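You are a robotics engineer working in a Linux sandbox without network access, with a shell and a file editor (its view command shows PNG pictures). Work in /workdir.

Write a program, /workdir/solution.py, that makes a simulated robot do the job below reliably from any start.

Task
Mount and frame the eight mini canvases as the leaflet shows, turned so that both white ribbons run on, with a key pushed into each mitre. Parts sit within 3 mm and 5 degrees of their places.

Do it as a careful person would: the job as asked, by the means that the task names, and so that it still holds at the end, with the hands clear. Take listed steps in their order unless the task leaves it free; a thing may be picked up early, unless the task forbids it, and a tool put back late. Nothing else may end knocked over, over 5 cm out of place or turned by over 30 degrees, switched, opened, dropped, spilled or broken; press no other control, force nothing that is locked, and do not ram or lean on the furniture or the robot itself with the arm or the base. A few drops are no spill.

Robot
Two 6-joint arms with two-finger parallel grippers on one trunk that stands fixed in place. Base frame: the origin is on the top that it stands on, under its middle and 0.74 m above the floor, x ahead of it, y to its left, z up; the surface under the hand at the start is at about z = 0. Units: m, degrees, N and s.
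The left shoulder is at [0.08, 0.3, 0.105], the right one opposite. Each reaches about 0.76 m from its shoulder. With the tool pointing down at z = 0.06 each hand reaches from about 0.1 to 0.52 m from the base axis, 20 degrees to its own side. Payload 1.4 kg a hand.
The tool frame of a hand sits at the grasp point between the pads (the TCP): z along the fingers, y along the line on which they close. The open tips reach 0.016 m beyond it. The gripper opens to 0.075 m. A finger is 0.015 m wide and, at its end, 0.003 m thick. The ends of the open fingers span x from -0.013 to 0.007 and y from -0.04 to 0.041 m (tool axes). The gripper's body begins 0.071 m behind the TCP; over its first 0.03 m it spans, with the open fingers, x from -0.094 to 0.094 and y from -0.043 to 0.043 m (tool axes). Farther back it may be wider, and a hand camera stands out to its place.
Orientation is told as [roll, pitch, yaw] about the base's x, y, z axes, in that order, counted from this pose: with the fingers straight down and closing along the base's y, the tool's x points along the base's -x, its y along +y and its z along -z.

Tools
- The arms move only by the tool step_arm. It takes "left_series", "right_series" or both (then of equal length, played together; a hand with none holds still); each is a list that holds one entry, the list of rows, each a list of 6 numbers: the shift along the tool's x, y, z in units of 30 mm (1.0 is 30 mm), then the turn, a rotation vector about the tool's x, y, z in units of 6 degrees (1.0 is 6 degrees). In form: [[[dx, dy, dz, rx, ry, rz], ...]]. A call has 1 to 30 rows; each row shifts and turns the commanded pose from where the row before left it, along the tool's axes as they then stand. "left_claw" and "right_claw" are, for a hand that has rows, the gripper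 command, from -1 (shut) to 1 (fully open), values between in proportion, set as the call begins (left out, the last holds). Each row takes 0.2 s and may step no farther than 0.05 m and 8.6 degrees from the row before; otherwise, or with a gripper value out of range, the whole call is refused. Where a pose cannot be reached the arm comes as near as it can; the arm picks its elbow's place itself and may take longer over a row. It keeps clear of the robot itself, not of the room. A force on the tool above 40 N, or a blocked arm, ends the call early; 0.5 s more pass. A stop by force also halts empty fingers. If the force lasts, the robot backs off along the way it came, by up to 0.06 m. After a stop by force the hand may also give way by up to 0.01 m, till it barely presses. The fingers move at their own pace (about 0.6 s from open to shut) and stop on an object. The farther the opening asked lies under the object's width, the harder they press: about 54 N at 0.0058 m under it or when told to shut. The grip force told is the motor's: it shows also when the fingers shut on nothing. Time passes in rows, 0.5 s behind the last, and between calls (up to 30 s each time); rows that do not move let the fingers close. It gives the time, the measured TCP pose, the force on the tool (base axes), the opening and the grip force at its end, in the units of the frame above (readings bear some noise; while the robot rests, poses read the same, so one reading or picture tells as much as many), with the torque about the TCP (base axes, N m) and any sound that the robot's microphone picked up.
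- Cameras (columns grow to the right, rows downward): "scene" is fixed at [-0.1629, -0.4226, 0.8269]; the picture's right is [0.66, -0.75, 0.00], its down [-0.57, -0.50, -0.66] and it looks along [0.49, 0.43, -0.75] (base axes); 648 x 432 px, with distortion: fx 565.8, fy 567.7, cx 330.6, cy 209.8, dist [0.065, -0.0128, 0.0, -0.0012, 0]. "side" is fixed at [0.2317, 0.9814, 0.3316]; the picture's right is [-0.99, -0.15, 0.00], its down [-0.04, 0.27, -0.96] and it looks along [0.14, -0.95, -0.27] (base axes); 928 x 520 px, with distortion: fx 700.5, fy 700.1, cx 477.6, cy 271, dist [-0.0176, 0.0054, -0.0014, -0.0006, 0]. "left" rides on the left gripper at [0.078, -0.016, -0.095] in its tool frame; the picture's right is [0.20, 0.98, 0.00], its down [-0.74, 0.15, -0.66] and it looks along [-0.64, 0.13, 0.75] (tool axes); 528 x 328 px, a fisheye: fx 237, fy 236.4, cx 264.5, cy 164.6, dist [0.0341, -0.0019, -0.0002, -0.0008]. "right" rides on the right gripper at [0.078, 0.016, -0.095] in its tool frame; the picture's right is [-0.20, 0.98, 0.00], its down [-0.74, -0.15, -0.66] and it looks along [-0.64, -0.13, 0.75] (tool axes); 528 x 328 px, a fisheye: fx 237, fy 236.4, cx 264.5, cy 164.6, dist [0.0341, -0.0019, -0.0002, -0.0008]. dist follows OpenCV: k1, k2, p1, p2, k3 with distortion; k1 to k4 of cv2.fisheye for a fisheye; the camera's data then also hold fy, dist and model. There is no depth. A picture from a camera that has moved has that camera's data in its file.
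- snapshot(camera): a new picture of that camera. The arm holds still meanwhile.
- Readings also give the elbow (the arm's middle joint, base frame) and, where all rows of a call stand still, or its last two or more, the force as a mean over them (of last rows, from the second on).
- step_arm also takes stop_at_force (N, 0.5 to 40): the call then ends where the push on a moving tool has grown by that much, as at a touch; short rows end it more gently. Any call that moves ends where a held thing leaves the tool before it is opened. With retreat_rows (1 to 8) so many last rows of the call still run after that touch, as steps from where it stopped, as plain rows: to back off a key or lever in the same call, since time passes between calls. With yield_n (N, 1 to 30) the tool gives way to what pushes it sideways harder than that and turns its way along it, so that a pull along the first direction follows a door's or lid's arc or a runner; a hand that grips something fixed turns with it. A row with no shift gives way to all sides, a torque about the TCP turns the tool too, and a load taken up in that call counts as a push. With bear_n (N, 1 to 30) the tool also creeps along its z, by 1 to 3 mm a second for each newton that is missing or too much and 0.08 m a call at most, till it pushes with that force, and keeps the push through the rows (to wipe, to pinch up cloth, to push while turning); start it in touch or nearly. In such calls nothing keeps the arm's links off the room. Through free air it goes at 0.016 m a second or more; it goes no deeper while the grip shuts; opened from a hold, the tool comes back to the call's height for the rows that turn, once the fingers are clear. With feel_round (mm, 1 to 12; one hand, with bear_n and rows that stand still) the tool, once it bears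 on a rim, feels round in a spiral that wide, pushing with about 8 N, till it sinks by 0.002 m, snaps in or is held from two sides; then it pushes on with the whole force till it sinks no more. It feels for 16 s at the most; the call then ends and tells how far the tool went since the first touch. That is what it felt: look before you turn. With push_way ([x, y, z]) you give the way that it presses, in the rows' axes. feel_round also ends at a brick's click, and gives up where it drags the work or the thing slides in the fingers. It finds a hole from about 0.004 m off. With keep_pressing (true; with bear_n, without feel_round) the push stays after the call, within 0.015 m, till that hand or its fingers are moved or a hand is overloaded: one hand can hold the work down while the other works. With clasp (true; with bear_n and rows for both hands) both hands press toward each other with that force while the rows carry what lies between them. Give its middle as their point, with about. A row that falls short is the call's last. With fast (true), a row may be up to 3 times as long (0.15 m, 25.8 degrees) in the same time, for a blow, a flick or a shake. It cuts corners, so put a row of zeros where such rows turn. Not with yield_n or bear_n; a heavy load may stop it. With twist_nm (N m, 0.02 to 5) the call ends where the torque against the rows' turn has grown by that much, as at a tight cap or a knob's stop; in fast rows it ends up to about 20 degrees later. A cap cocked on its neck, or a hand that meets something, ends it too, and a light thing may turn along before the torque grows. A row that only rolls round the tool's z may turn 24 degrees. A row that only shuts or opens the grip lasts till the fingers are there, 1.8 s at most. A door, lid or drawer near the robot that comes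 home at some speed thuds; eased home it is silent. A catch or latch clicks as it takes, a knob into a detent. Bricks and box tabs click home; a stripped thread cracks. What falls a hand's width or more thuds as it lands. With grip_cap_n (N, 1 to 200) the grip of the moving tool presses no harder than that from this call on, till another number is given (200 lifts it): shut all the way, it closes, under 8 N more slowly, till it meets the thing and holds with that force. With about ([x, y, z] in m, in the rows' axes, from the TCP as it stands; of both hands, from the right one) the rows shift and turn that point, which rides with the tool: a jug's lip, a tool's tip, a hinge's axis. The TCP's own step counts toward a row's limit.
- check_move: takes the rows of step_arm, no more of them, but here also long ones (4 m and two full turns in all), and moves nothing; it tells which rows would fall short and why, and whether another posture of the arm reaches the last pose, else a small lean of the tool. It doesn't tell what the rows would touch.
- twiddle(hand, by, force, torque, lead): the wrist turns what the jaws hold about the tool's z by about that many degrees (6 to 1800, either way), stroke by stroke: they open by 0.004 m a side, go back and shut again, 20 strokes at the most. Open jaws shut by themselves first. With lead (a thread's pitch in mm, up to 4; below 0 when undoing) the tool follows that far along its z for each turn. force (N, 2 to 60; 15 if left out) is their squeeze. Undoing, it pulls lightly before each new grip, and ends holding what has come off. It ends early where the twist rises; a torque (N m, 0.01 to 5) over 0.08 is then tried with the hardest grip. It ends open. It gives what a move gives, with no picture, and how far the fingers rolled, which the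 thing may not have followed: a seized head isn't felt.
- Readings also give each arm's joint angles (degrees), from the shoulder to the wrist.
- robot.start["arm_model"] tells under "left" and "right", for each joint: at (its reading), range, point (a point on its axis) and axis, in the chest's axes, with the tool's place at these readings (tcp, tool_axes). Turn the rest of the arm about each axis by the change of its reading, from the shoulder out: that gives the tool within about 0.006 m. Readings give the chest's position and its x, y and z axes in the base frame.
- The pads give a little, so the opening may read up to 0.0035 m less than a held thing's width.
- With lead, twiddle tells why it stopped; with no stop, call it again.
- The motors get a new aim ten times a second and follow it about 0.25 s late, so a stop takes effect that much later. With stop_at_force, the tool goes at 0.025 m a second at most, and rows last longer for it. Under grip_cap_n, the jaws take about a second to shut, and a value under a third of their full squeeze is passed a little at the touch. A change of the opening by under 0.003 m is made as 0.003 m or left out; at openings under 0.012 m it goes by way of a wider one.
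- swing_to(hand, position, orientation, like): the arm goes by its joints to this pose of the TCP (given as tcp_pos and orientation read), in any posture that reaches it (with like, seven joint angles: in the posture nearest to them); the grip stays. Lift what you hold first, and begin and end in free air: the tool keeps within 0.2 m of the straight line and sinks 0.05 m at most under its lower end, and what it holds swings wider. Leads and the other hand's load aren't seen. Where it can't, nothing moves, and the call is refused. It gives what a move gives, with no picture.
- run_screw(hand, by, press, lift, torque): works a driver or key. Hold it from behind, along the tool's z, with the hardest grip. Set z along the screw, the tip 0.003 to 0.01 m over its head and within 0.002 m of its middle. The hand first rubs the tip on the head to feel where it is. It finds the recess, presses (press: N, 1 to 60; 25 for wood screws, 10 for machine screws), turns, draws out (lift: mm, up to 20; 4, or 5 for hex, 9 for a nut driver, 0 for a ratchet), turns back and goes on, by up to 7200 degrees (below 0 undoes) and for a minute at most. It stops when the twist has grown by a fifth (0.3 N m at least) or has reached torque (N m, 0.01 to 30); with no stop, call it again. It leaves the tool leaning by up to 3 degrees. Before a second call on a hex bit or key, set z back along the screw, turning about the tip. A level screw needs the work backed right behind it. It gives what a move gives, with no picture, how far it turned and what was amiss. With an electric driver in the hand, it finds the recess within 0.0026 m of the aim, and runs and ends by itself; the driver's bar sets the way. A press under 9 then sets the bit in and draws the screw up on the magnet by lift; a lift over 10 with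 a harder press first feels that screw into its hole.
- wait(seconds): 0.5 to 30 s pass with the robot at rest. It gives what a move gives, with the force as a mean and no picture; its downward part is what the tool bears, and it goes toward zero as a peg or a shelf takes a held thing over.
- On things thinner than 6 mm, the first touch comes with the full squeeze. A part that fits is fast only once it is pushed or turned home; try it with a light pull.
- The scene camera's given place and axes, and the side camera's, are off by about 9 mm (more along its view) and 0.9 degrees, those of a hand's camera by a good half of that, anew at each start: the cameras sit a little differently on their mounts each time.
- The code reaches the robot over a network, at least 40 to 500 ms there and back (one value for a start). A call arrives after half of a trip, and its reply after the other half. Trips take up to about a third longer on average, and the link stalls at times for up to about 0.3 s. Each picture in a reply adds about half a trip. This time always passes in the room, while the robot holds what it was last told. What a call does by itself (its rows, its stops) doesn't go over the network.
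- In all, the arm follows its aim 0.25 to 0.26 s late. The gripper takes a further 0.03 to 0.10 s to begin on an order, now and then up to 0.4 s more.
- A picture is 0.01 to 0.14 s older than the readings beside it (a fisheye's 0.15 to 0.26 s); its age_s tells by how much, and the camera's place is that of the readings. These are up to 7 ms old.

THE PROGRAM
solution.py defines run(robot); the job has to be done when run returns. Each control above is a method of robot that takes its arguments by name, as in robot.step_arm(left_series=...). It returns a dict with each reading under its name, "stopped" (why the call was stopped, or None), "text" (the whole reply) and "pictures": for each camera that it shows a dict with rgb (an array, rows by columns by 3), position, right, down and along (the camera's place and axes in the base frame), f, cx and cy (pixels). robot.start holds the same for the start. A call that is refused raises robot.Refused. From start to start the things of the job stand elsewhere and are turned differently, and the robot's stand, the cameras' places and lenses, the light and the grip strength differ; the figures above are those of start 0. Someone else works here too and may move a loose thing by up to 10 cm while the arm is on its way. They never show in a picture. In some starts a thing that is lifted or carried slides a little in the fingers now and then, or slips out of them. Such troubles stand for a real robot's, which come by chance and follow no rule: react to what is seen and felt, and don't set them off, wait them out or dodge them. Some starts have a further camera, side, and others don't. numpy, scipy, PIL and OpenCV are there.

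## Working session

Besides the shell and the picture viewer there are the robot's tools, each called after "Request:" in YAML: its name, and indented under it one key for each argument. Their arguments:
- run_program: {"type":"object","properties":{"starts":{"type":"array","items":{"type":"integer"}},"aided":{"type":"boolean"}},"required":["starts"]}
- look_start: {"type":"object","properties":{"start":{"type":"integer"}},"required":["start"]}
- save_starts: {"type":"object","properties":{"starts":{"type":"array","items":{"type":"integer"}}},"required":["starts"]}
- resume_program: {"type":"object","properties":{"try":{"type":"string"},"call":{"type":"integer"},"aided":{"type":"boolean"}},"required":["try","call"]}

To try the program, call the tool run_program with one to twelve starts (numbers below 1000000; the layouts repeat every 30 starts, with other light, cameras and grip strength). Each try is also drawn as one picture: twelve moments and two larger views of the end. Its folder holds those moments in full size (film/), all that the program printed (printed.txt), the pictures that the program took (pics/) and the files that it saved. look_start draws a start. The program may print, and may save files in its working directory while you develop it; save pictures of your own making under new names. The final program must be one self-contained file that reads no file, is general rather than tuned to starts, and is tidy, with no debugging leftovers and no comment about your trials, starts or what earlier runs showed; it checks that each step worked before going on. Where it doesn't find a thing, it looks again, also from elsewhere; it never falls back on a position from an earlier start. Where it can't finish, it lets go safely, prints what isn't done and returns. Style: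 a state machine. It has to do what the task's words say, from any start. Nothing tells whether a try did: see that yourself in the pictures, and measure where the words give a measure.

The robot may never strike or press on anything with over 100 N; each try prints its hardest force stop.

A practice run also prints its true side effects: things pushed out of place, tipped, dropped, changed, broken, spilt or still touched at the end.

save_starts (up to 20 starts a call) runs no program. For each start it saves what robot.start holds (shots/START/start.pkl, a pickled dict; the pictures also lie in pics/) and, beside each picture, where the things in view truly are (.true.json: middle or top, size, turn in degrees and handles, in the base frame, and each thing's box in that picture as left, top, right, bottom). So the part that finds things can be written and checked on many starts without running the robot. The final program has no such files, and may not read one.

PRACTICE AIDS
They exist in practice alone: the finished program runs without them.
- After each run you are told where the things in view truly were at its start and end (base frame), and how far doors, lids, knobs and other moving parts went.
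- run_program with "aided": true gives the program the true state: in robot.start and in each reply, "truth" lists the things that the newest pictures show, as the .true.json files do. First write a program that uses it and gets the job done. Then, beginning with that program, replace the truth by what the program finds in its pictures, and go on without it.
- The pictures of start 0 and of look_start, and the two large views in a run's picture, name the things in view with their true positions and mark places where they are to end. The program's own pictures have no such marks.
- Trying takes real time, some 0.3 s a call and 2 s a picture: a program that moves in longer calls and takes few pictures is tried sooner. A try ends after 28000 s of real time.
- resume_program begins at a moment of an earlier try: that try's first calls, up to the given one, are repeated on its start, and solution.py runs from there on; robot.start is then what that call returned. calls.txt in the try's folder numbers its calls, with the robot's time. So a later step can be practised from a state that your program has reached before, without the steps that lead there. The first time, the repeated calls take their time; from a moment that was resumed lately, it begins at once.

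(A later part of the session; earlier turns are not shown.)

```bash
cd /workdir; cat src/d_shapes.py src/e_arm.py
```

```text
# --------------------------------------------------------------------------------------
# The kit and the hand as solid models. A part's origin is the middle of its underside
# --------------------------------------------------------------------------------------

BOARD_HALF, BOARD_TOP = (0.095, 0.160), 0.014
JIG_HALF, JIG_TOP, CLEAT_TOP, CLEAT_WIDTH = (0.1063, 0.1712), 0.0053, 0.0126, 0.0098
PLINTH_HALF, PLINTH_TOP, BLOCK_HALF, BLOCK_TOP = 0.021, 0.0223, 0.0161, 0.0293
DOWEL_RADIUS, DOWEL_TOP = 0.004, 0.031
BLOCKS = list(itertools.product((0.0325, -0.0325), (0.0975, 0.0325, -0.0325, -0.0975)))
DOWELS = [(a * x, b * y) for x, y in ((0.0825, 0.090), (0.035, 0.1475)) for a in (1, -1) for b in (1, -1)]
FRAME_HALF = (0.0825, 0.1475)  # to the bars' middle lines
BAR_MITRE = {"long bar": 0.147, "short bar": 0.082}  # from a bar's middle to that of a mitre
BAR_HALF_WIDTH, BAR_HEIGHT, MITRE_GAP, HOLE_RADIUS = 0.01292, 0.01985, 0.00013, 0.00456
BAR_HALF_LENGTH = {"long bar": 0.160, "short bar": 0.095}
BAR_HOLE = {"long bar": 0.090, "short bar": 0.035}
SLOT_INSET = 0.00405  # from the middle of a mitre toward the frame's inside
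SLOT_HALF, SLOT_WAIST, SLOT_FLOOR = (0.0122, 0.0070), 0.0037, 0.010
CANVAS_HALF, CANVAS_HEIGHT, CANVAS_SEAT = 0.0248, 0.0154, 0.022
KEY_HALF, KEY_WAIST, KEY_HEIGHT = (0.01187, 0.0064), 0.0035, 0.0178

# The leaflet leans back behind the board (board's axes). Where it stands along that plane has to be seen.
LEAFLET_PLANE, LEAFLET_HALF, LEAFLET_LENGTH = shift(0.227) @ turn(1, 30 * DEG), 0.21, 0.306
LEAFLET_PLACES = np.arange(-0.15, 0.1, 0.004)

# The leaflet's picture, seen from the robot: the far row, then the near one, from left to right.
# With each colour, how far its ribbon runs off the canvas's x axis at one edge, the middle and the other edge (mm).
RIBBONS = {"purple": (-17, -6, 8), "blue": (15, 15, 11), "teal": (2, -12, -16), "green": (-15, -7, 7),
           "pink": (-15, -10, 3), "red": (13, 14, 13), "orange": (4, -10, -15), "yellow": (-14, -4, 10)}
COLOURS = list(RIBBONS)

# Cross-sections of a finger: height, front edge, back edge, inner face, outer face (tool axes).
FINGER = np.array([(16, 7, -4.4, 0.2, 2.76), (6.2, 6.9, -13.5, 0.06, 4.57), (-11, 7, -28.8, 0.94, 7.56),
                   (-43, 7, -58, 2.96, 20.9), (-64, 7, -62, 3.5, 24)]) * MM
FINGER_TIP = 0.016
FULL_OPENING = 0.075


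def seats(kind, colour=None):
    """The places, in the board's axes, that such a part may take."""
    if kind == "canvas":
        return [flat(*BLOCKS[COLOURS.index(colour)], -90 * DEG, CANVAS_SEAT)]
    if kind == "long bar":
        return [flat(a * FRAME_HALF[0], 0, -a * 90 * DEG, BOARD_TOP) for a in (1, -1)]
    if kind == "short bar":
        return [flat(0, b * FRAME_HALF[1], (1 - b) * 90 * DEG, BOARD_TOP) for b in (1, -1)]
    x, y = np.add(FRAME_HALF, (BAR_MITRE["short bar"], BAR_MITRE["long bar"])) / 2 - SLOT_INSET * np.sqrt(0.5)
    return [flat(a * x, b * y, -a * b * 45 * DEG + flip, BOARD_TOP + SLOT_FLOOR)
            for a in (1, -1) for b in (1, -1) for flip in (0, np.pi)]


@functools.cache
def board_shape():
    shape = Shape()
    shape.prism(rectangle(*BOARD_HALF), JIG_TOP, BOARD_TOP, "board")
    shape.ring(rectangle(*BOARD_HALF), BOARD_TOP, 8 * MM)
    for x, y in BLOCKS:
        shape.prism(rectangle(PLINTH_HALF, PLINTH_HALF, x, y), BOARD_TOP, PLINTH_TOP, "board", 14 * MM)
        shape.prism(rectangle(BLOCK_HALF, BLOCK_HALF, x, y), PLINTH_TOP, BLOCK_TOP, "pale", 8 * MM)
    for x, y in DOWELS:
        shape.prism(circle(DOWEL_RADIUS, x, y), BOARD_TOP, DOWEL_TOP - MM, "dowel")
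        shape.ring(circle(DOWEL_RADIUS, x, y), BOARD_TOP, 5 * MM)
        shape.uprights(circle(DOWEL_RADIUS, x, y), BOARD_TOP, DOWEL_TOP - MM, 5 * MM)
    shape.prism(rectangle(*JIG_HALF), 0, JIG_TOP, "pale", 30 * MM)
    half = CLEAT_WIDTH / 2
    for a in (1, -1):
        for cleat in (rectangle(half, 0.120, a * (JIG_HALF[0] - half)),
                      rectangle(0.060, half, 0, a * (JIG_HALF[1] - half))):
            shape.prism(cleat, JIG_TOP, CLEAT_TOP, "pale")
            shape.ring(cleat, CLEAT_TOP, 25 * MM)
    return shape


@functools.cache
def bar_shape(kind):
    """A mitred bar along x, with its outer edge at +y, two holes and half a slot in each mitre."""
    shape, width = Shape(), BAR_HALF_WIDTH
    along, inward = unit(np.array([1.0, 1.0])), unit(np.array([-1.0, 1.0]))
    middle = np.array([BAR_MITRE[kind], 0])
    face, slot = middle + MITRE_GAP * inward, middle - SLOT_INSET * along
    neck, back = slot + MITRE_GAP * inward, slot + SLOT_HALF[0] * inward
    end = np.array([(face[0] - face[1] - width, -width), neck - SLOT_WAIST * along, back - SLOT_HALF[1] * along,
                    back + SLOT_HALF[1] * along, neck + SLOT_WAIST * along, (face[0] - face[1] + width, width)])
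    plain = end[2, 0]
    shape.prism(rectangle(plain, width), 0, BAR_HEIGHT, "bar")
    for sign in (1, -1):
        for piece in ([(plain, -width), *end[:3]], [end[2], end[3], (end[3, 0], width), (plain, width)],
                      [*end[3:], (end[3, 0], width)]):
            shape.prism(np.array(piece) * (sign, 1), 0, BAR_HEIGHT, "bar")
        shape.prism(end[1:5] * (sign, 1), 0, SLOT_FLOOR, "bar")
        corners = end * (sign, 1)
        for a, b in itertools.pairwise(corners):
            shape.edge((*a, BAR_HEIGHT), (*b, BAR_HEIGHT), 2 * MM)
        shape.edge((*corners[0], 0), (*corners[-1], 0), 4 * MM)
        shape.uprights(corners[[0, -1]], 0, BAR_HEIGHT, 4 * MM)
        hole = circle(HOLE_RADIUS, sign * BAR_HOLE[kind])
        shape.prism(hole, -0.01 * MM, BAR_HEIGHT + 0.01 * MM, "hole")
        for z in (0, BAR_HEIGHT):
            shape.ring(hole, z, 5 * MM)
    for (x, y), z in itertools.product(end[[0, -1]], (0, BAR_HEIGHT)):
        shape.edge((-x, y, z), (x, y, z), 6 * MM)
    shape.landmarks = np.flatnonzero(np.hypot(abs(shape.points[:, 0]) - BAR_HOLE[kind], shape.points[:, 1]) < 0.006)
    return shape


@functools.cache
def canvas_shape(colour):
    shape = Shape()
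    shape.prism(rectangle(CANVAS_HALF, CANVAS_HALF), 0, CANVAS_HEIGHT, colour, 4 * MM)
    return shape


@functools.cache
def key_shape():
    shape, (x, y) = Shape(), KEY_HALF
    outline = np.array([(x, y), (0, KEY_WAIST), (-x, y), (-x, -y), (0, -KEY_WAIST), (x, -y)])
    shape.prism(outline[[0, 1, 4, 5]], 0, KEY_HEIGHT, "key")
    shape.prism(outline[1:5], 0, KEY_HEIGHT, "key")
    shape.ring(outline, 0, 2.5 * MM)
    shape.ring(outline, KEY_HEIGHT, 2.5 * MM)
    shape.uprights(outline, 0, KEY_HEIGHT, 3 * MM)
    return shape


@functools.cache
def part_model(kind, colour, roll):
    """A part that has rolled about its length by so many quarter turns.

    Gives its shape, its size (half length, half width, height), and where its upright axes have gone.
    """
    if kind == "canvas":
        shape, (x, y, height) = canvas_shape(colour), (CANVAS_HALF, CANVAS_HALF, CANVAS_HEIGHT)
    elif kind == "key":
        shape, (x, y, height) = key_shape(), (*KEY_HALF, KEY_HEIGHT)
    else:
        shape, (x, y, height) = bar_shape(kind), (BAR_HALF_LENGTH[kind], BAR_HALF_WIDTH, BAR_HEIGHT)
    size = (x, height / 2, 2 * y) if roll % 2 else (x, y, height)
    axes = shift(z=size[2] / 2) @ turn(0, roll * np.pi / 2) @ shift(z=-height / 2)
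    return shape.moved(axes), size, axes


@functools.cache
def shade_shape():
    """The floor of a slot, as it looks under a key."""
    shape = Shape()
    shape.prism(rectangle(0.016, 0.012), 0, 0.2 * MM, "shade")
    return shape


@functools.cache
def hand_shape(opening):
    shape = Shape()
    for sign in (1, -1):
        levels = np.array([[(front, inner, z), (front, outer, z), (back, outer, z), (back, inner, z)]
                           for z, front, back, inner, outer in FINGER])
        levels = (levels + (0, opening / 2, 0)) * (1, sign, 1)
        for lower, upper in itertools.pairwise(levels):
            shape.solid(np.vstack([lower, upper]), "finger")
        for level, corner in itertools.product(range(3), (0, 1, 3)):
            shape.edge(levels[level, corner], levels[level + 1, corner], 3 * MM if level else 2 * MM)
        shape.edge(levels[0, 0], levels[0, 1], 0.7 * MM)
    shape.solid(list(itertools.product((-0.094, 0.009), (-0.065, 0.065), (-0.058, -0.075))), "finger")
    return shape


# --------------------------------------------------------------------------------------
# An arm: where its tool truly is, and how to drive its soft, sticky joints
# --------------------------------------------------------------------------------------

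BACKLASH = np.array([0.17, 0.07, 0.04, 0.07, 0.14, 0.08]) * DEG
FLEX = np.array([0, 0.06, 0, 0.35, 0.8, 0]) * DEG  # beyond the encoders, per N m
DRIFT = spread(0.45, 0.11)  # what the calibration leaves over; it changes with the posture
NUDGE_YIELD = np.array([0.8, 1.0, 1.0, 0.8, 0.65, 0.9])  # how much of a push beyond the friction is followed
READING_NOISE = spread(0.08, 0.06)
ROW_SHIFT, ROW_TURN = 0.048, 8.3 * DEG
ARRIVAL = 0.025  # how far from its goal a move through free air may end


class Interrupted(Exception):
    """A move was stopped or refused."""


class NoWay(Interrupted):
    """No clear way to a place was found; nothing has moved."""


class Arm:
    """`q` are the joints as read, `command` those that the motors were last told.

    The true tool pose follows from the readings by the calibration `state`: joint offsets,
    then small motions of the arm's foot, of the tool, and a drift that fades as the arm moves.
    """

    def __init__(self, robot, name, belief):
        self.robot, self.name, self.belief = robot, name, belief
        self.side = 1 if name == "left" else -1
        self.state = np.zeros(24)
        self.state[[8, 10, 12, 14, 16]] = -1.8 * MM, -1.0 * DEG, -1.1 * MM, -1.3 * MM, -0.2 * DEG
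        self.slack = np.zeros(6)
        self.trailing, self.breakaway = np.ones((2, 6)), np.ones((2, 6))
        self.read(robot.start)
        self.command = self.q
        self.load, self.load_width = None, 0.0
        self.nominal_mount = inv(forward(self.q, self.side)) @ Picture(robot.start["pictures"][name]).pose
        self.mount = self.nominal_mount
        prior = block_diag(np.diag((np.array([0.5, 0.4, 0.4, 3, 1.6, 2.6]) * DEG) ** 2),
                           spread((5, 5, 2.5), (0.2, 0.35, 0.01)), spread(0.4, 0.15), DRIFT)
        tie = np.eye(24)
        tie[6:9, :6] = -jacobian(self.q, self.side)[:3]
        belief.add(self, tie @ prior @ tie.T)

    def read(self, reply):
        rotation = Rotation.from_euler("xyz", reply[self.name + "_orientation"], degrees=True).as_matrix()
        told = np.delete(reply[self.name + "_joint angles"], 2) * DEG
        T = forward(told, self.side)
        gap = np.r_[reply[self.name + "_tcp_pos"] - T[:3, 3], to_vector(pose(rotation=rotation) @ DOWN @ inv(T))[3:]]
        rates = jacobian(told, self.side)
        self.q = told + rates.T @ np.linalg.solve(rates @ rates.T + READING_NOISE / (0.04 * DEG) ** 2, gap)
        self.opening = reply[self.name + "_grip_width"]
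        self.force = np.array(reply[self.name + "_ft_force"])

    def finger_gap(self):
        return self.load_width if self.load else max(self.opening, 0)

    def has_dropped(self):
        return self.load is not None and self.opening < self.load_width - 0.005

    # Calibration

    def correct(self, change):
        self.state += change

    def foot(self):
        return pose(shoulder(self.side)) @ from_vector(self.state[6:12]) @ pose(-shoulder(self.side))

    def bend(self, q):
        return self.state[:6] + self.slack + FLEX * weight_torques(q, self.side)

    def tool(self, q=None):
        """The true tool pose at these readings (the present ones if none are given)."""
        q = self.q if q is None else q
        return self.foot() @ forward(q + self.bend(q), self.side) @ from_vector(self.state[12:18] + self.state[18:])

    def joints(self, T):
        """The readings at which the tool is truly at T (..., 4, 4)."""
        q = backward(inv(self.foot()) @ T @ inv(from_vector(self.state[12:18] + self.state[18:])), self.side)
        return q - self.bend(q - self.state[:6])

    def camera(self, q=None):
        return self.tool(q) @ self.mount

    def sensitivity(self):
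        """How the tool moves, in its own axes, with each number of the calibration."""
        T = self.tool()
        to_tool = block_diag(T[:3, :3].T, T[:3, :3].T)
        return np.hstack([to_tool @ jacobian(self.q + self.state[:6], self.side),
                          carry_over(inv(T) @ pose(shoulder(self.side))), np.eye(6), np.eye(6)])

    # Driving

    def friction(self, q):
        """How far each joint trails its command."""
        band = np.tile(np.array([0.42, 0.35, 1.15, 1.3, 1.05, 0.88]) * DEG, np.shape(q)[:-1] + (1,))
        band[..., 1] += 0.14 * DEG * abs(weight_torques(q, self.side)[..., 1])
        return band

    def send(self, commands, opening=None, **options):
        """Plays joint commands, one a row; steps that are too long take several rows."""
        rows, before = [], self.q
        for start, end in itertools.pairwise([self.command, *commands]):
            step = to_vector(inv(forward(start, self.side)) @ forward(end, self.side))
            n = int(max(np.linalg.norm(step[:3]) / ROW_SHIFT, np.linalg.norm(step[3:]) / ROW_TURN)) + 1
            for a, b in itertools.pairwise(np.linspace(start, end, n + 1)):
                step = to_vector(inv(forward(a, self.side)) @ forward(b, self.side))
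                rows.append(np.r_[step[:3] / 0.03, step[3:] / (6 * DEG)].tolist())
        if opening is not None:
            options[self.name + "_claw"] = float(min(2 * opening / FULL_OPENING - 1, 1))
        for first in range(0, len(rows), 30):
            try:
                reply = self.robot.step_arm(**{self.name + "_series": [rows[first:first + 30]]}, **options)
            except self.robot.Refused as refusal:
                self.resume()
                raise Interrupted(str(refusal)) from refusal
            self.read(reply)
            if reply["stopped"] or "out of reach" in reply["text"] or self.has_dropped():
                self.moved(before)
                self.resume()
                raise Interrupted(reply["stopped"] or "the arm fell short or lost its load")
        self.command = commands[-1]
        self.moved(before)

    def moved(self, before):
        travel, drift = self.q - before, slice(self.block.stop - 6, self.block.stop)
        slack, self.slack = self.slack, np.clip(self.slack - travel, -BACKLASH, BACKLASH)
        kept = 0.97 * np.exp(-np.linalg.norm(travel) / (40 * DEG))
        self.state[18:] *= kept
        self.belief.fade(drift, kept, DRIFT)
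        play = self.sensitivity()[:, :6] * np.minimum(0.4 * abs(travel) + 0.2 * abs(self.slack - slack), 0.4 * BACKLASH)
        self.belief.covariance[drift, drift] += play @ play.T

    def follow(self, waypoints, pace=1.0, opening=None, free=True):
        """Goes through joint waypoints, each joint's command leading by its friction, and eases to a stop."""
        path = np.array([self.q, *waypoints])
        if np.isnan(path).any():
            raise NoWay
        tools = forward(path, self.side)
        shifts = np.linalg.norm(np.diff(tools[:, :3, 3], axis=0), axis=1) / 0.036
        turns = abs(np.diff(path, axis=0) / (np.array([6, 5, 6, 6, 6, 7.4]) * DEG)).max(1)
        rows = np.r_[0, np.cumsum(np.maximum(shifts, turns) / pace + 1e-6)]
        times = np.linspace(0, 1, int(np.ceil(rows[-1] * 1.15)) + 2)[1:]
        ramp = min(0.5, 2.0 / len(times))
        progress = np.where(times < 1 - ramp, times, 1 - ramp / 2 - (1 - times) ** 2 / (2 * ramp)) / (1 - ramp / 2)
        path = np.stack([np.interp(progress * rows[-1], rows, joint) for joint in path.T], 1)
        lead, slack, leads = np.zeros(6), self.slack, []
        for step in np.diff(np.vstack([self.q, path]), axis=0):
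            lead = np.clip(lead + step / (0.2 * DEG), -1, 1)
            slack = np.clip(slack - step, -BACKLASH, BACKLASH)
            leads.append(lead)
        band = self.friction(path)
        commands = path + leads * band * np.where(np.array(leads) > 0, *self.trailing)
        commands = np.clip(commands, JOINT_LOW + 0.3 * DEG, JOINT_HIGH - 0.3 * DEG)
        self.send([*commands, commands[-1]], opening)
        self.slack = slack
        if free and np.linalg.norm((forward(self.q, self.side) - tools[-1])[:3, 3]) > ARRIVAL:
            self.resume()
            raise Interrupted("something is in the way")
        if free:
            for way, sign in enumerate((1, -1)):
                trailed = np.clip(sign * (self.command - self.q) / band[-1], 0.3, 1.8)
                self.trailing[way] += 0.25 * (lead * sign == 1) * (trailed - self.trailing[way])

    def nudge(self, change):
        """Moves joints by a fraction of their friction, with a short push; it learns how hard that has to be."""
        before, band, signs = self.q, self.friction(self.q), np.sign(change)
        push = signs * (band * np.where(change > 0, *self.breakaway) + abs(change) / NUDGE_YIELD)
        self.send([before, before + push, before + push, before])
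        missing = signs * (change - (self.q - before)) / NUDGE_YIELD / band
        for way, sign in enumerate((1, -1)):
            self.breakaway[way] += (signs == sign) * np.clip(0.5 * missing, -0.08, 0.12)
        self.breakaway = np.clip(self.breakaway, 0.6, 1.7)

    def line(self, T, start=None):
        """Joint waypoints along the straight way to the true tool pose T."""
        start = self.tool() if start is None else start
        step = to_vector(inv(start) @ T)
        n = int(np.linalg.norm(step[:3]) / 0.008 + np.linalg.norm(step[3:]) / (5 * DEG)) + 1
        return self.joints(np.array([start @ from_vector(step * (i + 1) / n) for i in range(n)]))

    def glide(self, T, pace=0.5, opening=None, free=True):
        self.follow(self.line(T), pace, opening, free)

    def set_fingers(self, opening):
        """Moves the fingers while the joints rest without strain."""
        self.send([self.q] * 3, opening)

    def shut(self, force):
        self.send([self.q] * 3, 0, grip_cap_n=force)

    def resume(self):
        """Sets the motors' command, which is not told and which rows only add to, to where the arm is."""
        T, self.command = forward(self.q, self.side), self.q
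        angles = Rotation.from_matrix((T @ DOWN)[:3, :3]).as_euler("xyz", degrees=True)
        with contextlib.suppress(self.robot.Refused):
            self.read(self.robot.swing_to(hand=self.name, position=T[:3, 3].tolist(), orientation=angles.tolist()))
            self.moved(self.command)
```

```bash
cd /workdir; cat src/f_belief.py src/g_scene.py src/i_hands.py
```

```text
# --------------------------------------------------------------------------------------
# What is known of the arms, the cameras and the things, in one Kalman filter
# --------------------------------------------------------------------------------------

class Belief:
    """The joint covariance of all members. A member has a `block` and can `correct` itself."""

    def __init__(self):
        self.covariance = np.zeros((0, 0))
        self.members = []

    def add(self, member, covariance):
        member.block = slice(len(self.covariance), len(self.covariance) + len(covariance))
        self.covariance = block_diag(self.covariance, covariance)
        self.members.append(member)

    def fade(self, block, kept, covariance):
        """Keeps that share of what is known of a block; the rest goes back to a prior."""
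        self.covariance[block] *= kept
        self.covariance[:, block] *= kept
        self.covariance[block, block] += (1 - kept ** 2) * covariance

    def loosen(self, member, covariance):
        self.covariance[member.block, member.block] += covariance

    def jolt(self, bodies, covariance):
        """The bodies may have moved as one, about the first of them."""
        rates = np.zeros((len(self.covariance), 6))
        for body in bodies:
            rates[body.block] = carry_over(inv(body.pose) @ bodies[0].pose)
        self.covariance += rates @ covariance @ rates.T

    def derive(self, member, rates):
        """The member's error becomes `rates` times the errors of all."""
        change = np.eye(len(self.covariance))
        change[member.block] = rates
        self.covariance = change @ self.covariance @ change.T

    def update(self, rates, fit, firm=True):
        """Takes in a fit of motions that are `rates` times the errors of all."""
        gain = np.linalg.solve(fit.covariance, rates @ self.covariance).T
        change = gain @ fit.motion
        for member in self.members:
            member.correct(change[member.block])
        if firm:
            left = np.linalg.solve(fit.covariance @ fit.information + np.eye(len(rates)), fit.covariance)
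            self.covariance -= gain @ (fit.covariance - left) @ gain.T
            self.covariance = (self.covariance + self.covariance.T) / 2


class Body:
    """A thing or a fixed camera. Its `pose` is in the base frame, or in the tool's while it is held."""

    def __init__(self, belief, shape=None):
        self.belief, self.shape = belief, shape
        self.pose = self.holder = None
        belief.add(self, np.zeros((6, 6)))

    def correct(self, change):
        if self.pose is not None:
            self.pose = self.pose @ from_vector(change)

    def place(self):
        return self.holder.tool() @ self.pose if self.holder else self.pose

    def assume(self, T, covariance, anchor=None):
        """Forgets what was known: the body is at T, give or take, relative to an arm or body, if one is given."""
        self.pose, self.holder = T, None
        self.belief.derive(self, motion_rates(anchor, T) if anchor else 0)
        self.belief.loosen(self, covariance)


def motion_rates(member, T):
    """How a frame T that rides on an arm's tool or on a body moves with the errors of all."""
    rates = np.zeros((6, len(member.belief.covariance)))
    if isinstance(member, Arm):
        rates[:, member.block] = carry_over(inv(T) @ member.tool()) @ member.sensitivity()
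        return rates
    rates[:, member.block] = carry_over(inv(T) @ member.place())
    return rates + motion_rates(member.holder, T) if member.holder else rates


# --------------------------------------------------------------------------------------
# The scene: the board and the parts, followed with the hand cameras
# --------------------------------------------------------------------------------------

ON_TABLE = spread((0, 0, 0.2), (0.08, 0.08, 0))
MODEL_ERROR = spread(0.07, 0.05)


def lying(shift_mm, turn_deg):
    """The covariance of a thing that lies on the table."""
    return ON_TABLE + spread((shift_mm, shift_mm, 0), (0, 0, turn_deg))


class Part(Body):
    """`seat` is its place in the board's axes, from the time that it has been put there.

    `roll` tells by how many quarter turns it lies off upright. Its shape, size and pose go by the face that is down.
    """

    def __init__(self, belief, kind, colour=None):
        super().__init__(belief)
        self.kind, self.colour, self.seat = kind, colour, None
        self.material = colour or kind.split()[-1]
        self.name = f"{colour} canvas" if colour else kind
        self.setbacks = self.detours = self.absences = self.doubts = self.slot_votes = self.slot_looks = 0
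        self.lay(0)

    def lay(self, roll):
        self.roll = roll % (2 if self.kind == "key" else 4)
        self.shape, self.size, self.upright_axes = part_model(self.kind, self.colour, self.roll)

    def turn_over(self):
        """Takes a bar to lie just as it does, but with its slots in the opposite face."""
        self.lay(2 - self.roll)
        self.pose, self.seat, self.slot_votes = self.pose @ turn(2, np.pi), None, -self.slot_votes
        rates = np.eye(len(self.belief.covariance))[self.block]
        self.belief.derive(self, carry_over(turn(2, np.pi)) @ rates)

    def box(self, T=None):
        x, y, height = self.size
        return (self.place() if T is None else T) @ shift(z=height / 2), (x, y, height / 2)


class Scene:
    def __init__(self, robot):
        self.robot, self.belief = robot, Belief()
        self.arms = [Arm(robot, name, self.belief) for name in ("left", "right")]
        self.board = Body(self.belief, board_shape())
        self.leaflet_places = LEAFLET_PLACES
        self.parts = [Part(self.belief, "canvas", colour) for colour in COLOURS]
        self.parts += [Part(self.belief, kind) for kind in ["long bar"] * 2 + ["short bar"] * 2 + ["key"] * 4]

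    def other(self, arm):
        return self.arms[arm is self.arms[0]]

    def known(self):
        return [body for body in [self.board] + self.parts if body.pose is not None]

    def snapshot(self, arm):
        picture = Picture(self.robot.snapshot(camera=arm.name)["pictures"][arm.name])
        picture.pose = arm.camera()
        return picture

    def find_mount(self, arm, picture):
        """Finds how the camera sits on the hand from the outline of the open fingers."""
        picture.pose = arm.nominal_mount
        lever = carry_over(arm.nominal_mount)
        fit = Fit(picture, [(hand_shape(FULL_OPENING), np.eye(4))], lever @ spread((3, 3, 6), 0.35) @ lever.T)
        if fit.shares[0] > 0.6:
            arm.mount = inv(fit.pose()) @ arm.nominal_mount
        return fit.shares[0] > 0.6

    def hiding(self, arm, but=()):
        """What may hide things from this arm's camera."""
        things = [(hand_shape(round(arm.finger_gap(), 4)), arm.tool())]
        things += [(shade_shape(), T) for T in self.shaded_slots(arm)]
        return things + [(body.shape, body.place()) for body in self.known() if body not in but]

    def shaded_slots(self, arm):
        """The floors of the slots that this arm holds a key close over."""
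        if not arm.load or arm.load.kind != "key":
            return []
        return [T for T in self.board.pose @ seats("key")[::2] if np.linalg.norm((arm.load.place() - T)[:3, 3]) < 0.025]

    def match(self, arm, picture, bodies):
        picture.pose = arm.camera()
        rates = np.vstack([motion_rates(body, body.place()) - motion_rates(arm, body.place()) for body in bodies])
        covariance = rates @ self.belief.covariance @ rates.T + block_diag(*[MODEL_ERROR] * len(bodies))
        return rates, Fit(picture, [(body.shape, body.place()) for body in bodies], covariance,
                          self.hiding(arm, bodies))

    def observe(self, arm, picture, bodies, least=0.45):
        """Corrects the belief with those of the bodies that the picture shows, and returns them."""
        bodies, settled = list(bodies), False
        while bodies:
            rates, fit = self.match(arm, picture, bodies)
            shown = [body for body, share, count in zip(bodies, fit.shares, fit.counts) if share > least and count > 7]
            if not shown:
                break
            if len(shown) < len(fit.outlines):
                bodies = shown
                continue
            settled = settled or abs(fit.motion.reshape(-1, 6) / np.repeat((2 * MM, DEG), 3)).max() < 1
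            self.belief.update(rates, fit, firm=settled)
            if settled:
                return shown
            settled = True
        return []

    def recheck(self, arm, picture, part, leeway):
        """Tells whether the part has plainly moved, by no more than the leeway; the belief then goes with it."""
        _, tight = self.match(arm, picture, [part])
        loose = Fit(picture, tight.bodies, tight.covariance + leeway, tight.others)
        doubt = tight.covariance + np.linalg.solve(loose.covariance @ loose.information + np.eye(6), loose.covariance)
        surprise = loose.motion @ np.linalg.solve(doubt, loose.motion)
        moved = surprise > 30 and loose.counts[0] > 12 and loose.shares[0] > max(0.55, tight.shares[0] - 0.02)
        if moved:
            part.correct(loose.motion)
            self.belief.loosen(part, leeway / 4)
        return moved

    def nearby(self, arm, reach=0.24):
        """The known things near a hand's camera."""
        camera = arm.camera()[:3, 3]
        near = [part for part in self.parts if part.pose is not None
                and box_distance(camera[None], [part.box()])[0] < reach]
        return [self.board] + near


def box_distance(points, boxes):
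    """How far each point is from the nearest of the (pose, half sizes) boxes."""
    frames, halves = np.array([T for T, _ in boxes]), np.array([half for _, half in boxes])
    local = points @ frames[:, :3, :3] - frames[:, None, :3, 3] @ frames[:, :3, :3]
    beyond = abs(local) - halves[:, None]
    return (np.sqrt((np.maximum(beyond, 0) ** 2).sum(-1)) + np.minimum(beyond.max(-1), 0)).min(0)


# --------------------------------------------------------------------------------------
# Taking, carrying and letting go
# --------------------------------------------------------------------------------------

PAD_GIVE = 0.0006  # by how much the opening reads under the width of what is held
# How a part may sit, slide, yield to a push and creep between the pads (tool axes).
FRESH_GRIP = spread((0.7, 0.3, 0.5), (0.5, 0.8, 0.4))
SLIDE = spread((3, 0.1, 3), (0.3, 6, 0.3))
YIELD = spread((0.3, 0.1, 0.3), (0.2, 0.5, 0.2))
CREEP = spread(0.05, 0.05)


def travel(scene, arm, goal, opening=None):
    """Takes the arm through the air to the joint angles `goal`."""
    load = load_balls(arm.load, arm.load.pose) if arm.load else np.zeros((0, 4))
    path = None if np.isnan(goal).any() else Room(scene, arm).way(
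        arm.q, goal, max(arm.finger_gap(), opening or 0), load)
    if path is None:
        raise NoWay
    arm.follow(path, 1.0, opening)


def park(scene, arm):
    if abs(arm.q - PARKED).max() > 8 * DEG:
        travel(scene, arm, PARKED)


def look(scene, arm, play=CREEP):
    """Takes a picture, corrects the belief with the things that it shows, and returns them."""
    picture = scene.snapshot(arm)
    if arm.load:
        scene.belief.loosen(arm.load, in_hand(arm.load.pose, play))
    if arm.load and not scene.shaded_slots(arm):  # a slot's rim is easily taken for the key's edge
        scene.recheck(arm, picture, arm.load, in_hand(arm.load.pose, SLIDE))
    return scene.observe(arm, picture, scene.nearby(arm))


def attach(arm, part):
    """The pads centre the part and, unless the grip is skew, lay its faces against theirs."""
    held = inv(arm.tool()) @ part.place()
    square = is_square(part, inv(held))
    if square:
        axis, pinch = held[:3, abs(held[1, :3]).argmax()], apply(inv(held), PINCH)
        held[:3, :3] = Rotation.from_rotvec(np.cross(axis, (0, np.sign(axis[1]), 0))).as_matrix() @ held[:3, :3]
        held[:3, 3] = PINCH - held[:3, :3] @ pinch
    held[1, 3] -= apply(held, (0, 0, part.size[2] / 2))[1]
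    part.assume(held, in_hand(held, FRESH_GRIP) + (0 if square else spread((1.5, 1.5, 0.5), (4, 4, 10))))
    part.holder, arm.load, arm.load_width = arm, part, arm.opening + PAD_GIVE


def in_hand(held, covariance):
    """A covariance, told about the pads in the tool's axes, in the axes of the held part."""
    lever = carry_over(inv(held) @ pose(PINCH))
    return lever @ covariance @ lever.T


def correct_distance(arm, higher):
    """A touch has shown the held part to be higher than believed. Pictures leave only its distance that unsure."""
    sight = unit(apply(inv(arm.load.pose), arm.mount[:3, 3]))
    rate = arm.load.place()[2, :3] @ sight
    arm.load.correct(np.r_[sight * np.clip(higher, -0.002, 0.002) * rate / (rate ** 2 + 0.25), 0, 0, 0])


def detach(arm, covariance):
    part, arm.load = arm.load, None
    part.assume(part.place(), covariance, arm)


# --------------------------------------------------------------------------------------
# Aiming. The last millimetres are gone by the shoulder alone, while friction locks the
# other joints, so where the part will land is known before it touches
# --------------------------------------------------------------------------------------

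LEVER = {"canvas": 0.025, "long bar": 0.09, "short bar": 0.035, "key": 0.012}  # of what has to fit
SMALLEST_NUDGE = np.array([0.10, np.inf, 0.3, 0.09, 0.04, 0.04]) * DEG


def landing(arm, target):
    """Where the held part comes down if only the shoulder moves.

    Gives its error in the axes of `target`, how each joint changes that, and the shoulder's turn.
    """
    T = arm.load.place()
    rates = block_diag(target[:3, :3].T, target[:3, :3].T) @ jacobian(arm.q + arm.state[:6], arm.side, T[:3, 3])
    error, arc = to_vector(inv(target) @ T), rates[:, 1] / rates[2, 1]
    return error - arc * error[2], rates - np.outer(arc, rates[2]), -error[2] / rates[2, 1]


def miss(part, error):
    return np.linalg.norm(error[:2]) + 0.7 * LEVER[part.kind] * abs(error[5])


def best_nudge(part, error, rates):
    """The change of the joints that best takes an error away, without steps too small to be made."""
    weights = np.array([1, 1, 0, 0.012, 0.012, LEVER[part.kind]])
    A, b, options = rates * weights[:, None], -error * weights, []
    for used in itertools.product((False, True), (False,), *[(False, True)] * 4):
        used, change = np.array(used), np.zeros(6)
        if used.any():
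            change[used] = np.linalg.solve(A[:, used].T @ A[:, used] + 1e-5 * np.eye(used.sum()), A[:, used].T @ b)
            scatter = ((SMALLEST_NUDGE[used] + 0.2 * abs(change[used])) * np.linalg.norm(A[:, used], axis=0)) ** 2
            options.append((((A @ change - b) ** 2).sum() + 0.5 * scatter.sum(), change))
    return min(options, key=lambda option: option[0])[1]


def above(arm, target, height):
    """The joints from which the shoulder alone brings the held part down by `height` to the target."""
    q = arm.joints(target @ inv(arm.load.pose))
    return q - np.eye(6)[1] * height / -jacobian(q, arm.side, target[:3, 3])[2, 1]


def dip(arm, turn_by):
    """Lowers the tool with the shoulder alone."""
    q, band = arm.q, arm.friction(arm.q)[1] * arm.trailing[0, 1]
    arm.send([q + np.eye(6)[1] * angle for angle in (0, band, band + turn_by / 2, band + turn_by, band + turn_by)])
```

```bash
cd /workdir; cat src/h_planner.py
```

```text
# --------------------------------------------------------------------------------------
# Planning: clearances, ways through the air, grips
# --------------------------------------------------------------------------------------

PARKED = np.array([0, -30, 100, 70, 90, 0]) * DEG
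PINCH = np.array([-0.001, 0, 0.011])  # the middle of the pads' ends, in the tool's axes
TIP_HEIGHT = {"canvas": 0.005, "long bar": 0.007, "short bar": 0.007, "key": 0.0105}
FETCH_HEIGHT = 0.005  # of the tips, on a key that is not taken by its ends
ROLLING_DEPTH = 0.009  # how far down the pads reach on a part that has to be rolled
PICK_GAP, NARROW_GAP, RELEASE_GAP = 0.016, 0.008, 0.006  # how much wider than the part the fingers stand
PICK_HOVER, PLACE_HOVER = 0.05, 0.04
SPOT_HEIGHT = 0.003  # over the table, of the poses at which a part is planned to be set down
AIR_GAP, TIGHT_GAP = 0.012, 0.0012

ARM_BALLS = {  # link: balls (x, y, z, radius) with some room to spare
    1: np.array([(0, 0, z, 0.05) for z in (0.06, 0.12, 0.18, 0.264)]),
    2: np.array([(-0.06, 0, z, 0.045) for z in (0.04, 0.11, 0.18, 0.245)]),
    3: np.array([(0, 0, 0.04, 0.045), (-0.05, 0, 0.074, 0.042), (-0.09, 0, 0.074, 0.042)]),
}
UPPER_ARM_GIRTH = (0, 0.066, 0.17), (0.037, 0.025, 0.025)  # its radius along its length, toward the hand


@functools.cache
def hand_balls(opening, side):
    balls = [(x, y, -0.085, 0.032) for x in (-0.066, -0.043, -0.02) for y in (-0.035, 0.035)]
    balls += [(-0.044, 0, -0.13, 0.042), (-0.044, 0, -0.166, 0.042),
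              (0.083, -0.017 * side, -0.101, 0.022), (0.035, -0.01 * side, -0.118, 0.018)]
    for z in (0.0148, 0.011, 0.006, -0.002, -0.011, -0.025, -0.043, -0.064):
        front, back, inner, outer = (np.interp(-z, -FINGER[:, 0], FINGER[:, i]) for i in range(1, 5))
        radius = (outer - inner) / 2
        balls += [(x, sign * (opening / 2 + inner + radius), z, radius)
                  for x in np.linspace(front - radius, (back if z > -0.06 else -0.094) + radius, 3) for sign in (1, -1)]
    return np.array(balls)


def load_balls(part, in_hand):
    """Points round a part that is held at this pose in the tool's axes."""
    x, y, height = part.size
    points = list(itertools.product(np.linspace(-x, x, 2 + int(x / 0.012)), (-y, y), (0, height)))
    return np.c_[apply(in_hand, points), np.zeros(len(points))]


def placed_balls(frames, hand):
    """The balls (postures, n, 4) of an arm whose hand is covered by the balls `hand`; these come last."""
    placed = []
    for link, balls in [*ARM_BALLS.items(), (6, hand)]:
        centres = apply(frames[link], balls[:, :3])
        placed.append(np.concatenate([centres, np.broadcast_to(balls[:, 3:], (len(centres), len(balls), 1))], -1))
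    return np.concatenate(placed, 1)


def arm_balls(arm, q, hand):
    return placed_balls([arm.foot() @ T for T in links(q + arm.bend(q), arm.side)[:6]] + [arm.tool(q)], hand)


def ball_gaps(a, b):
    return (np.linalg.norm(a[:, :, None, :3] - b[:, None, :, :3], axis=-1) - a[:, :, None, 3] - b[:, None, :, 3]
            ).min((1, 2))


def standing(x, y, half_x, half_y, height):
    return shift(x, y, height / 2), (half_x, half_y, height / 2)


def bench_boxes(scene):
    """What stands round the board: the walls, the leaflet and the neighbouring kit's leaflet.

    While the board's place is unknown, all beyond the space between the arms counts as taken.
    """
    if scene.board.pose is None:
        return [standing(0.99, 0, 0.5, 2, 0.12), standing(1.05, 0, 0.5, 2, 2),
                standing(0, -0.91, 2, 0.5, 2), standing(0, 0.91, 2, 0.5, 2)]
    boxes = [standing(0.925, 0, 0.5, 2, 2), standing(0, -1.11, 2, 0.5, 2)]
    for low, high in (scene.leaflet_places[[0, -1]] + (-LEAFLET_HALF, LEAFLET_HALF), (0.41, 1.0)):
        y, half = (low + high) / 2, (high - low) / 2 + 0.003
        boxes += [(LEAFLET_PLANE @ shift(0.018, y, LEAFLET_LENGTH / 2), (0.02, half, LEAFLET_LENGTH / 2)),
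                  standing(0.37, y, 0.06, half, 0.12), standing(0.33, y, 0.1, half, 0.005)]
    return [(scene.board.pose @ T, half) for T, half in boxes]


def board_boxes(board):
    """The board, and the trays of the neighbouring kit."""
    boxes = [standing(0, 0, *JIG_HALF, BOARD_TOP), standing(-0.042, 0.424, 0.058, 0.076, 0.013),
             standing(-0.041, 0.428, 0.049, 0.07, 0.032), standing(0.081, 0.423, 0.029, 0.075, 0.009),
             standing(0.085, 0.425, 0.022, 0.068, 0.026), standing(0.055, 0.63, 0.15, 0.095, 0.065)]
    boxes += [standing(x, y, 0.017, 0.017, BLOCK_TOP) for x, y in BLOCKS]
    boxes += [standing(x, y, 0.004, 0.004, DOWEL_TOP) for x, y in DOWELS]
    return [(board @ T, half) for T, half in boxes]


def robot_boxes():
    """The leaning mast with its foot, and the arms' feet. The controller takes their plates for taller than they are."""
    boxes = [(shift(0.028) @ turn(1, -21 * DEG), (0.018, 0.016, 1)), standing(0, 0, 0.043, 0.043, 0.05)]
    return boxes + [standing(*shoulder(side)[:2], *size) for side in (1, -1)
                    for size in ((0.033, 0.033, 0.13), (0.024, 0.095, 0.049))]


class Room:
    """What an arm has to keep clear of. With `parked`, the other arm is taken to be out of the way."""

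    def __init__(self, scene, arm, without=(), parked=False):
        self.arm, other = arm, scene.other(arm)
        self.table = 0.0 if arm.load else 0.002  # a part may sit deeper in the fingers than was meant
        self.robot, self.tall = robot_boxes(), bench_boxes(scene)
        self.low = [standing(*shoulder(side)[:2], 0.038, 0.1, 0.004) for side in (1, -1)]
        self.low += [part.box() for part in scene.parts if part.pose is not None and not part.holder
                     and part not in without]
        if scene.board.pose is not None:
            self.low += board_boxes(scene.board.pose)
        body = hand_balls(FULL_OPENING, other.side)
        self.other = arm_balls(other, (PARKED if parked else other.q)[None], np.vstack([body[:10], body[10::7]]))

    def gaps(self, q, opening):
        """The least clearance at each of the postures q."""
        return self.each_gap(q, hand_balls(round(opening, 3), self.arm.side)).min(1)

    def each_gap(self, q, hand):
        """For each posture, the clearances from the table, low things, tall ones, the other arm and the robot itself.

        The table, whose height is sure, may come nearer than other things; the robot itself has to stay farther off.
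        """
        balls = arm_balls(self.arm, q, hand)
        centres, radii = balls[..., :3].reshape(-1, 3), balls[..., 3].ravel()
        heights, from_low = centres[:, 2] - radii, np.ones(len(radii))
        low = heights < 0.08
        if low.any():
            from_low[low] = box_distance(centres[low], self.low) - radii[low]
        gaps = np.array([6 * (heights - self.table), from_low, box_distance(centres, self.tall) - radii])
        return np.c_[gaps.reshape(3, len(q), -1).min(2).T, ball_gaps(balls, self.other) - 0.01, self.own_gaps(q, hand) / 3]

    def own_gaps(self, q, hand):
        """How far the forearm and the hand are from where the controller, going by its readings, would stop them."""
        frames = links(q, self.arm.side)
        balls = placed_balls(frames, hand)[:, 4:]
        local = (balls[..., :3] - frames[1][:, None, :3, 3]) @ frames[1][:, :3, :3]
        along = np.clip(local[..., 2], 0, 0.17)
        upper_arm = np.linalg.norm(local - along[..., None] * (0, 0, 1), axis=-1) - np.interp(along, *UPPER_ARM_GIRTH)
        body = box_distance(balls[..., :3].reshape(-1, 3), self.robot).reshape(len(q), -1)
        return (np.minimum(upper_arm - 0.009, body - 0.016) - balls[..., 3]).min(1)

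    def is_free(self, path, hand):
        """Whether a way through joint waypoints is clear and keeps above the things on the table.

        Only near its ends may it pass things as closely as it does there.
        """
        steps = [np.linspace(a, b, int(abs((b - a) * (1, 1, 1, 0.6, 0.5, 0.4)).max() / (1.6 * DEG)) + 2)
                 for a, b in itertools.pairwise(path)]
        q = np.vstack(steps)
        balls = arm_balls(self.arm, q, hand)
        heights = (balls[..., 2] - balls[..., 3]).min(1)
        if heights.min() < min(0.045, heights[0], heights[-1]) - 0.002:
            return False
        away = np.linalg.norm(balls[:, None, -1, :3] - balls[[0, -1], -1, :3], axis=-1)
        least = (self.each_gap(q[[0, -1]], hand) - 0.001 + 0.06 * np.maximum(away - 0.05, 0)[..., None]).min(1)
        least = np.minimum(least, AIR_GAP)
        return all((self.each_gap(q[first::4], hand) >= least[first::4]).all() for first in range(min(4, len(q))))

    def way(self, start, goal, opening, load):
        """Joint waypoints from start to goal, or None."""
        def raised(q, angle):
            return q - np.array([0, 1, 0, -0.6, 0, 0]) * angle * DEG

        def length(path):
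            return np.linalg.norm(np.diff(path, axis=0) * (1, 1, 0.8, 0.5, 0.5, 0.4), axis=1).sum()

        hand = np.vstack([hand_balls(round(opening, 3), self.arm.side), load])
        chance, middle = np.random.default_rng(0), (start + goal) / 2
        paths = [[], *([raised(middle, a)] for a in (5, 12)), *([raised(start, a), raised(goal, a)] for a in (6, 14))]
        for _ in range(150):
            ends = [q + chance.random() * (PARKED - q) * (0, 1, 1, 1, 1, 0) for q in (start, goal)]
            ends = np.array(ends) + chance.normal(size=(2, 6)) * np.array([12, 6, 8, 8, 5, 20]) * DEG
            paths.append(list(ends) if chance.random() < 0.6 else [ends.mean(0)])
        paths = [np.array([start, *np.clip(np.reshape(vias, (-1, 6)), JOINT_LOW + 3 * DEG, JOINT_HIGH - 3 * DEG), goal])
                 for vias in paths]
        return next((path[1:] for path in sorted(paths, key=length) if self.is_free(path, hand)), None)


def strain(q, elbow):
    """How awkward postures are: infinite beyond the arm's limits, small in the middle of them.

    Toward full stretch the true `elbow` angle parts from its reading, till the calibration no longer holds.
    """
    margin = np.minimum(q - JOINT_LOW, JOINT_HIGH - q).min(-1)
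    bend, apart = np.minimum(q[..., 2], elbow) - np.arctan2(FOREARM_DROP, FOREARM), abs(q[..., 2] - elbow)
    cost = (np.maximum(0, 1 - margin / (12 * DEG)) ** 2 + 3 * np.maximum(0, 1 - bend / (55 * DEG)) ** 2
            + np.maximum(0, apart / (4 * DEG) - 3) ** 2
            + 0.5 * ((q[..., 4] - np.pi / 2) / (45 * DEG)) ** 2 + 0.1 * (q[..., 1] / (60 * DEG)) ** 2)
    return np.where((margin > 2.5 * DEG) & (bend > 10 * DEG) & (apart < 18 * DEG), cost, np.inf)


@functools.cache
def grips(kind, height, rolled, awkward):
    """Tool poses in a part's axes, and what speaks against each.

    Skew and leaning ones only serve to fetch a part. `awkward` adds those for parts that are hard to get at.
    """
    yaws = {"canvas": [a + b for a in (0, 90, 180, 270) for b in (0, -12, 12, -24, 24)],
            "key": range(0, 360, 15)}.get(kind, (0, 180))
    offsets = {"canvas": {0: 0, 0.016: 1.0}, "key": {0: 0},
               "long bar": {0.025: 0, 0.045: 0.3, 0: 0.5, 0.065: 0.8, -0.025: 1.0, -0.05: 1.5, 0.105: 4, -0.09: 4},
               "short bar": {0: 0, 0.02: 0.3, -0.02: 0.2, 0.045: 2}}[kind]
    odd_stances = {}  # the lean and the tips' height
    if awkward:
        offsets |= {"canvas": {0.020: 3.5}, "key": {0.005: 0.7, -0.005: 0.7}}.get(kind, {})
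        leans = (0, 8, -8) if kind == "canvas" else (0, 11, -11, 22, -22)
        odd_stances = {(lean, 0.5 * height): 0.5 + 0.08 * abs(lean) for lean in leans} | {(0, height - 0.004): 2.0}
    pitches = (0, -10, -20, -32, -42, 10, 20, 28, 36, 43, 48) + awkward * (-5, -15, -26, -37, 51)
    tips = np.array([(FINGER[0, i], 0, FINGER_TIP) for i in (1, 2)])
    poses, costs = [], []
    for yaw, pitch, offset in itertools.product(yaws, pitches, offsets):
        skew, tilted = abs(wrap(yaw, 90)), DOWN @ turn(1, -pitch * DEG)
        if skew > 20 and offset:
            continue
        x, z = apply(tilted, PINCH)[0], apply(tilted, tips)[:, 2].min()
        usual = height - ROLLING_DEPTH if rolled else FETCH_HEIGHT if kind == "key" and yaw % 180 != 90 else TIP_HEIGHT[kind]
        for (lean, tip), cost in (odd_stances | {(0, usual): 0}).items():
            poses.append(turn(2, yaw * DEG) @ shift(-x - offset, 0, tip) @ turn(0, lean * DEG) @ shift(z=-z) @ tilted)
            costs.append(offsets[offset] + cost + (pitch / 30) ** 2 + (skew > 0) * (0.6 + 0.02 * min(skew, 24)))
    return np.array(poses), np.array(costs)


def grip_width(part, grip):
    return abs(grip[..., :3, 1]) @ (np.array(part.size) * (2, 2, 1))


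def is_square(part, grip):
    """Whether the pads lie on the faces by which the part is put on."""
    faces = {"canvas": [0, 1], "key": [0]}.get(part.kind, [1])
    return abs(grip[..., faces, 1]).max(-1) > np.cos(5 * DEG)


def pick_poses(tool):
    """From the hover down to the grip, along the fingers."""
    return tool[..., None, :, :] @ np.array([shift(z=-PICK_HOVER * share) for share in (1, 0.3, 0)])


def place_poses(tool):
    """From the hover straight down to the place."""
    return np.array([shift(z=PLACE_HOVER * share) for share in (1, 0.3, 0)]) @ tool[..., None, :, :]


def lies_flat(T):
    """Whether a part at this pose lies on the table itself."""
    return tilt_of(T) < 8 * DEG and T[2, 3] < 0.004


# An arm takes a part with a grip (a tool pose in the part's axes) and puts it at a goal. That is
# one of the part's seats or, with `seat` None, a free spot on the table.
Carry = collections.namedtuple("Carry", "cost arm grip goal seat")


class Planner:
    """Finds the easiest way to bring a part to one of the seats."""

    def __init__(self, scene, part, seats, awkward=False):
        self.part, self.seats = part, seats
        self.rooms = {arm: Room(scene, arm, [part], parked=True) for arm in scene.arms}
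        self.goals = np.array([scene.board.pose @ seat @ shift(z=0.004 * (part.kind == "key")) for seat in seats])
        self.grips, costs = grips(part.kind, part.size[2], part.roll > 0, awkward)
        self.grip_costs = costs + 0.3 * part.setbacks * np.random.default_rng(part.setbacks).random(len(costs))

    def costs(self, arm, poses, grips, taking, thorough=True):
        """How hard it is to take or put the part at each pose with each grip; `thorough` minds what is in the way."""
        tools = (pick_poses if taking else place_poses)(poses[:, None] @ grips)
        q, hand = arm.joints(tools), hand_balls(0.03, arm.side)
        costs = strain(q, backward(tools, arm.side)[..., 2]).max(-1) * (0.5 if taking else 1)
        costs[(tools[..., -1, 2, :3] @ hand[:, :3].T - hand[:, 3]).min(-1) + tools[..., -1, 2, 3] < 0] = np.inf
        openings = grip_width(self.part, grips).round(3) + (NARROW_GAP if taking else RELEASE_GAP)
        for opening in np.unique(openings) if thorough else ():
            able = np.isfinite(costs) & (openings == opening)
            if able.any():
                gaps = self.rooms[arm].gaps(q[able].reshape(-1, 6), opening).reshape(able.sum(), -1).min(1)
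                costs[able] += np.where(gaps > TIGHT_GAP, taking * np.maximum(0, 1 - gaps / 0.007), np.inf)
        return costs

    def holds(self, usable):
        """The ways to have the part in a hand: an arm, the easiest of the usable grips, and their costs."""
        part, holds = self.part, []
        if part.holder:
            return [(part.holder, inv(part.pose)[None], np.zeros(1))] * bool(usable(inv(part.pose)))
        chosen = usable(self.grips)
        for arm in self.rooms:
            costs = self.grip_costs[chosen] + self.costs(arm, part.pose[None], self.grips[chosen], True)[0]
            easiest = np.argsort(costs)[:min(120, np.isfinite(costs).sum())]
            holds.append((arm, self.grips[chosen][easiest], costs[easiest]))
        return [hold for hold in holds if len(hold[1])]

    def best(self, holds, goals, thorough):
        """The easiest carry to one of the goals, with that goal's index in place of a seat."""
        carries = [Carry(np.inf, None, None, None, 0)]
        for arm, poses, costs in holds:
            totals = costs + self.costs(arm, goals, poses, False, thorough)
            goal, grip = np.unravel_index(totals.argmin(), totals.shape)
            carries.append(Carry(totals[goal, grip], arm, poses[grip], goals[goal], goal))
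        return min(carries, key=lambda carry: carry.cost)

    def direct(self):
        holds = [] if self.part.roll else self.holds(lambda poses: is_square(self.part, poses))
        carry = self.best(holds, self.goals, False)
        return carry._replace(seat=self.seats[carry.seat])

    def by_way_of(self, spots, clutter):
        """The easiest carry to one of the spots, counting what it takes to go on from there."""
        holds = self.holds(lambda poses: np.ones(poses.shape[:-2], bool))
        grips, costs = (values[is_square(self.part, self.grips)] for values in (self.grips, self.grip_costs))
        seating = {arm: costs + self.costs(arm, self.goals, grips, False).min(0) for arm in self.rooms}

        def total(index, thorough):
            there = np.min([(costs + self.costs(arm, spots[index], poses, False, thorough)).min(1)
                            for arm, poses, costs in holds], 0)
            onward = 8 + 10 * np.linalg.norm(spots[index, :2, 3] - (0.25, 0), axis=1)
            for arm in () if self.part.roll else self.rooms:
                taking = self.costs(arm, shift(z=-SPOT_HEIGHT) @ spots[index], grips, True, thorough)
                onward = np.minimum(onward, (seating[arm] + taking).min(1))
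            return 0.8 + 0.4 * there + onward + clutter[index]

        bounds, cost, best = total(slice(None), False) if holds and len(spots) else [], np.inf, 0
        for tried, i in enumerate(np.argsort(bounds)[:150]):
            if bounds[i] < cost and (tried < 30 or cost > bounds[i] + 3):
                cost, best = min((cost, best), (total([i], True)[0], i))
        return self.best(holds if cost < np.inf else [], spots[best:best + 1], True)._replace(cost=cost, seat=None)
```

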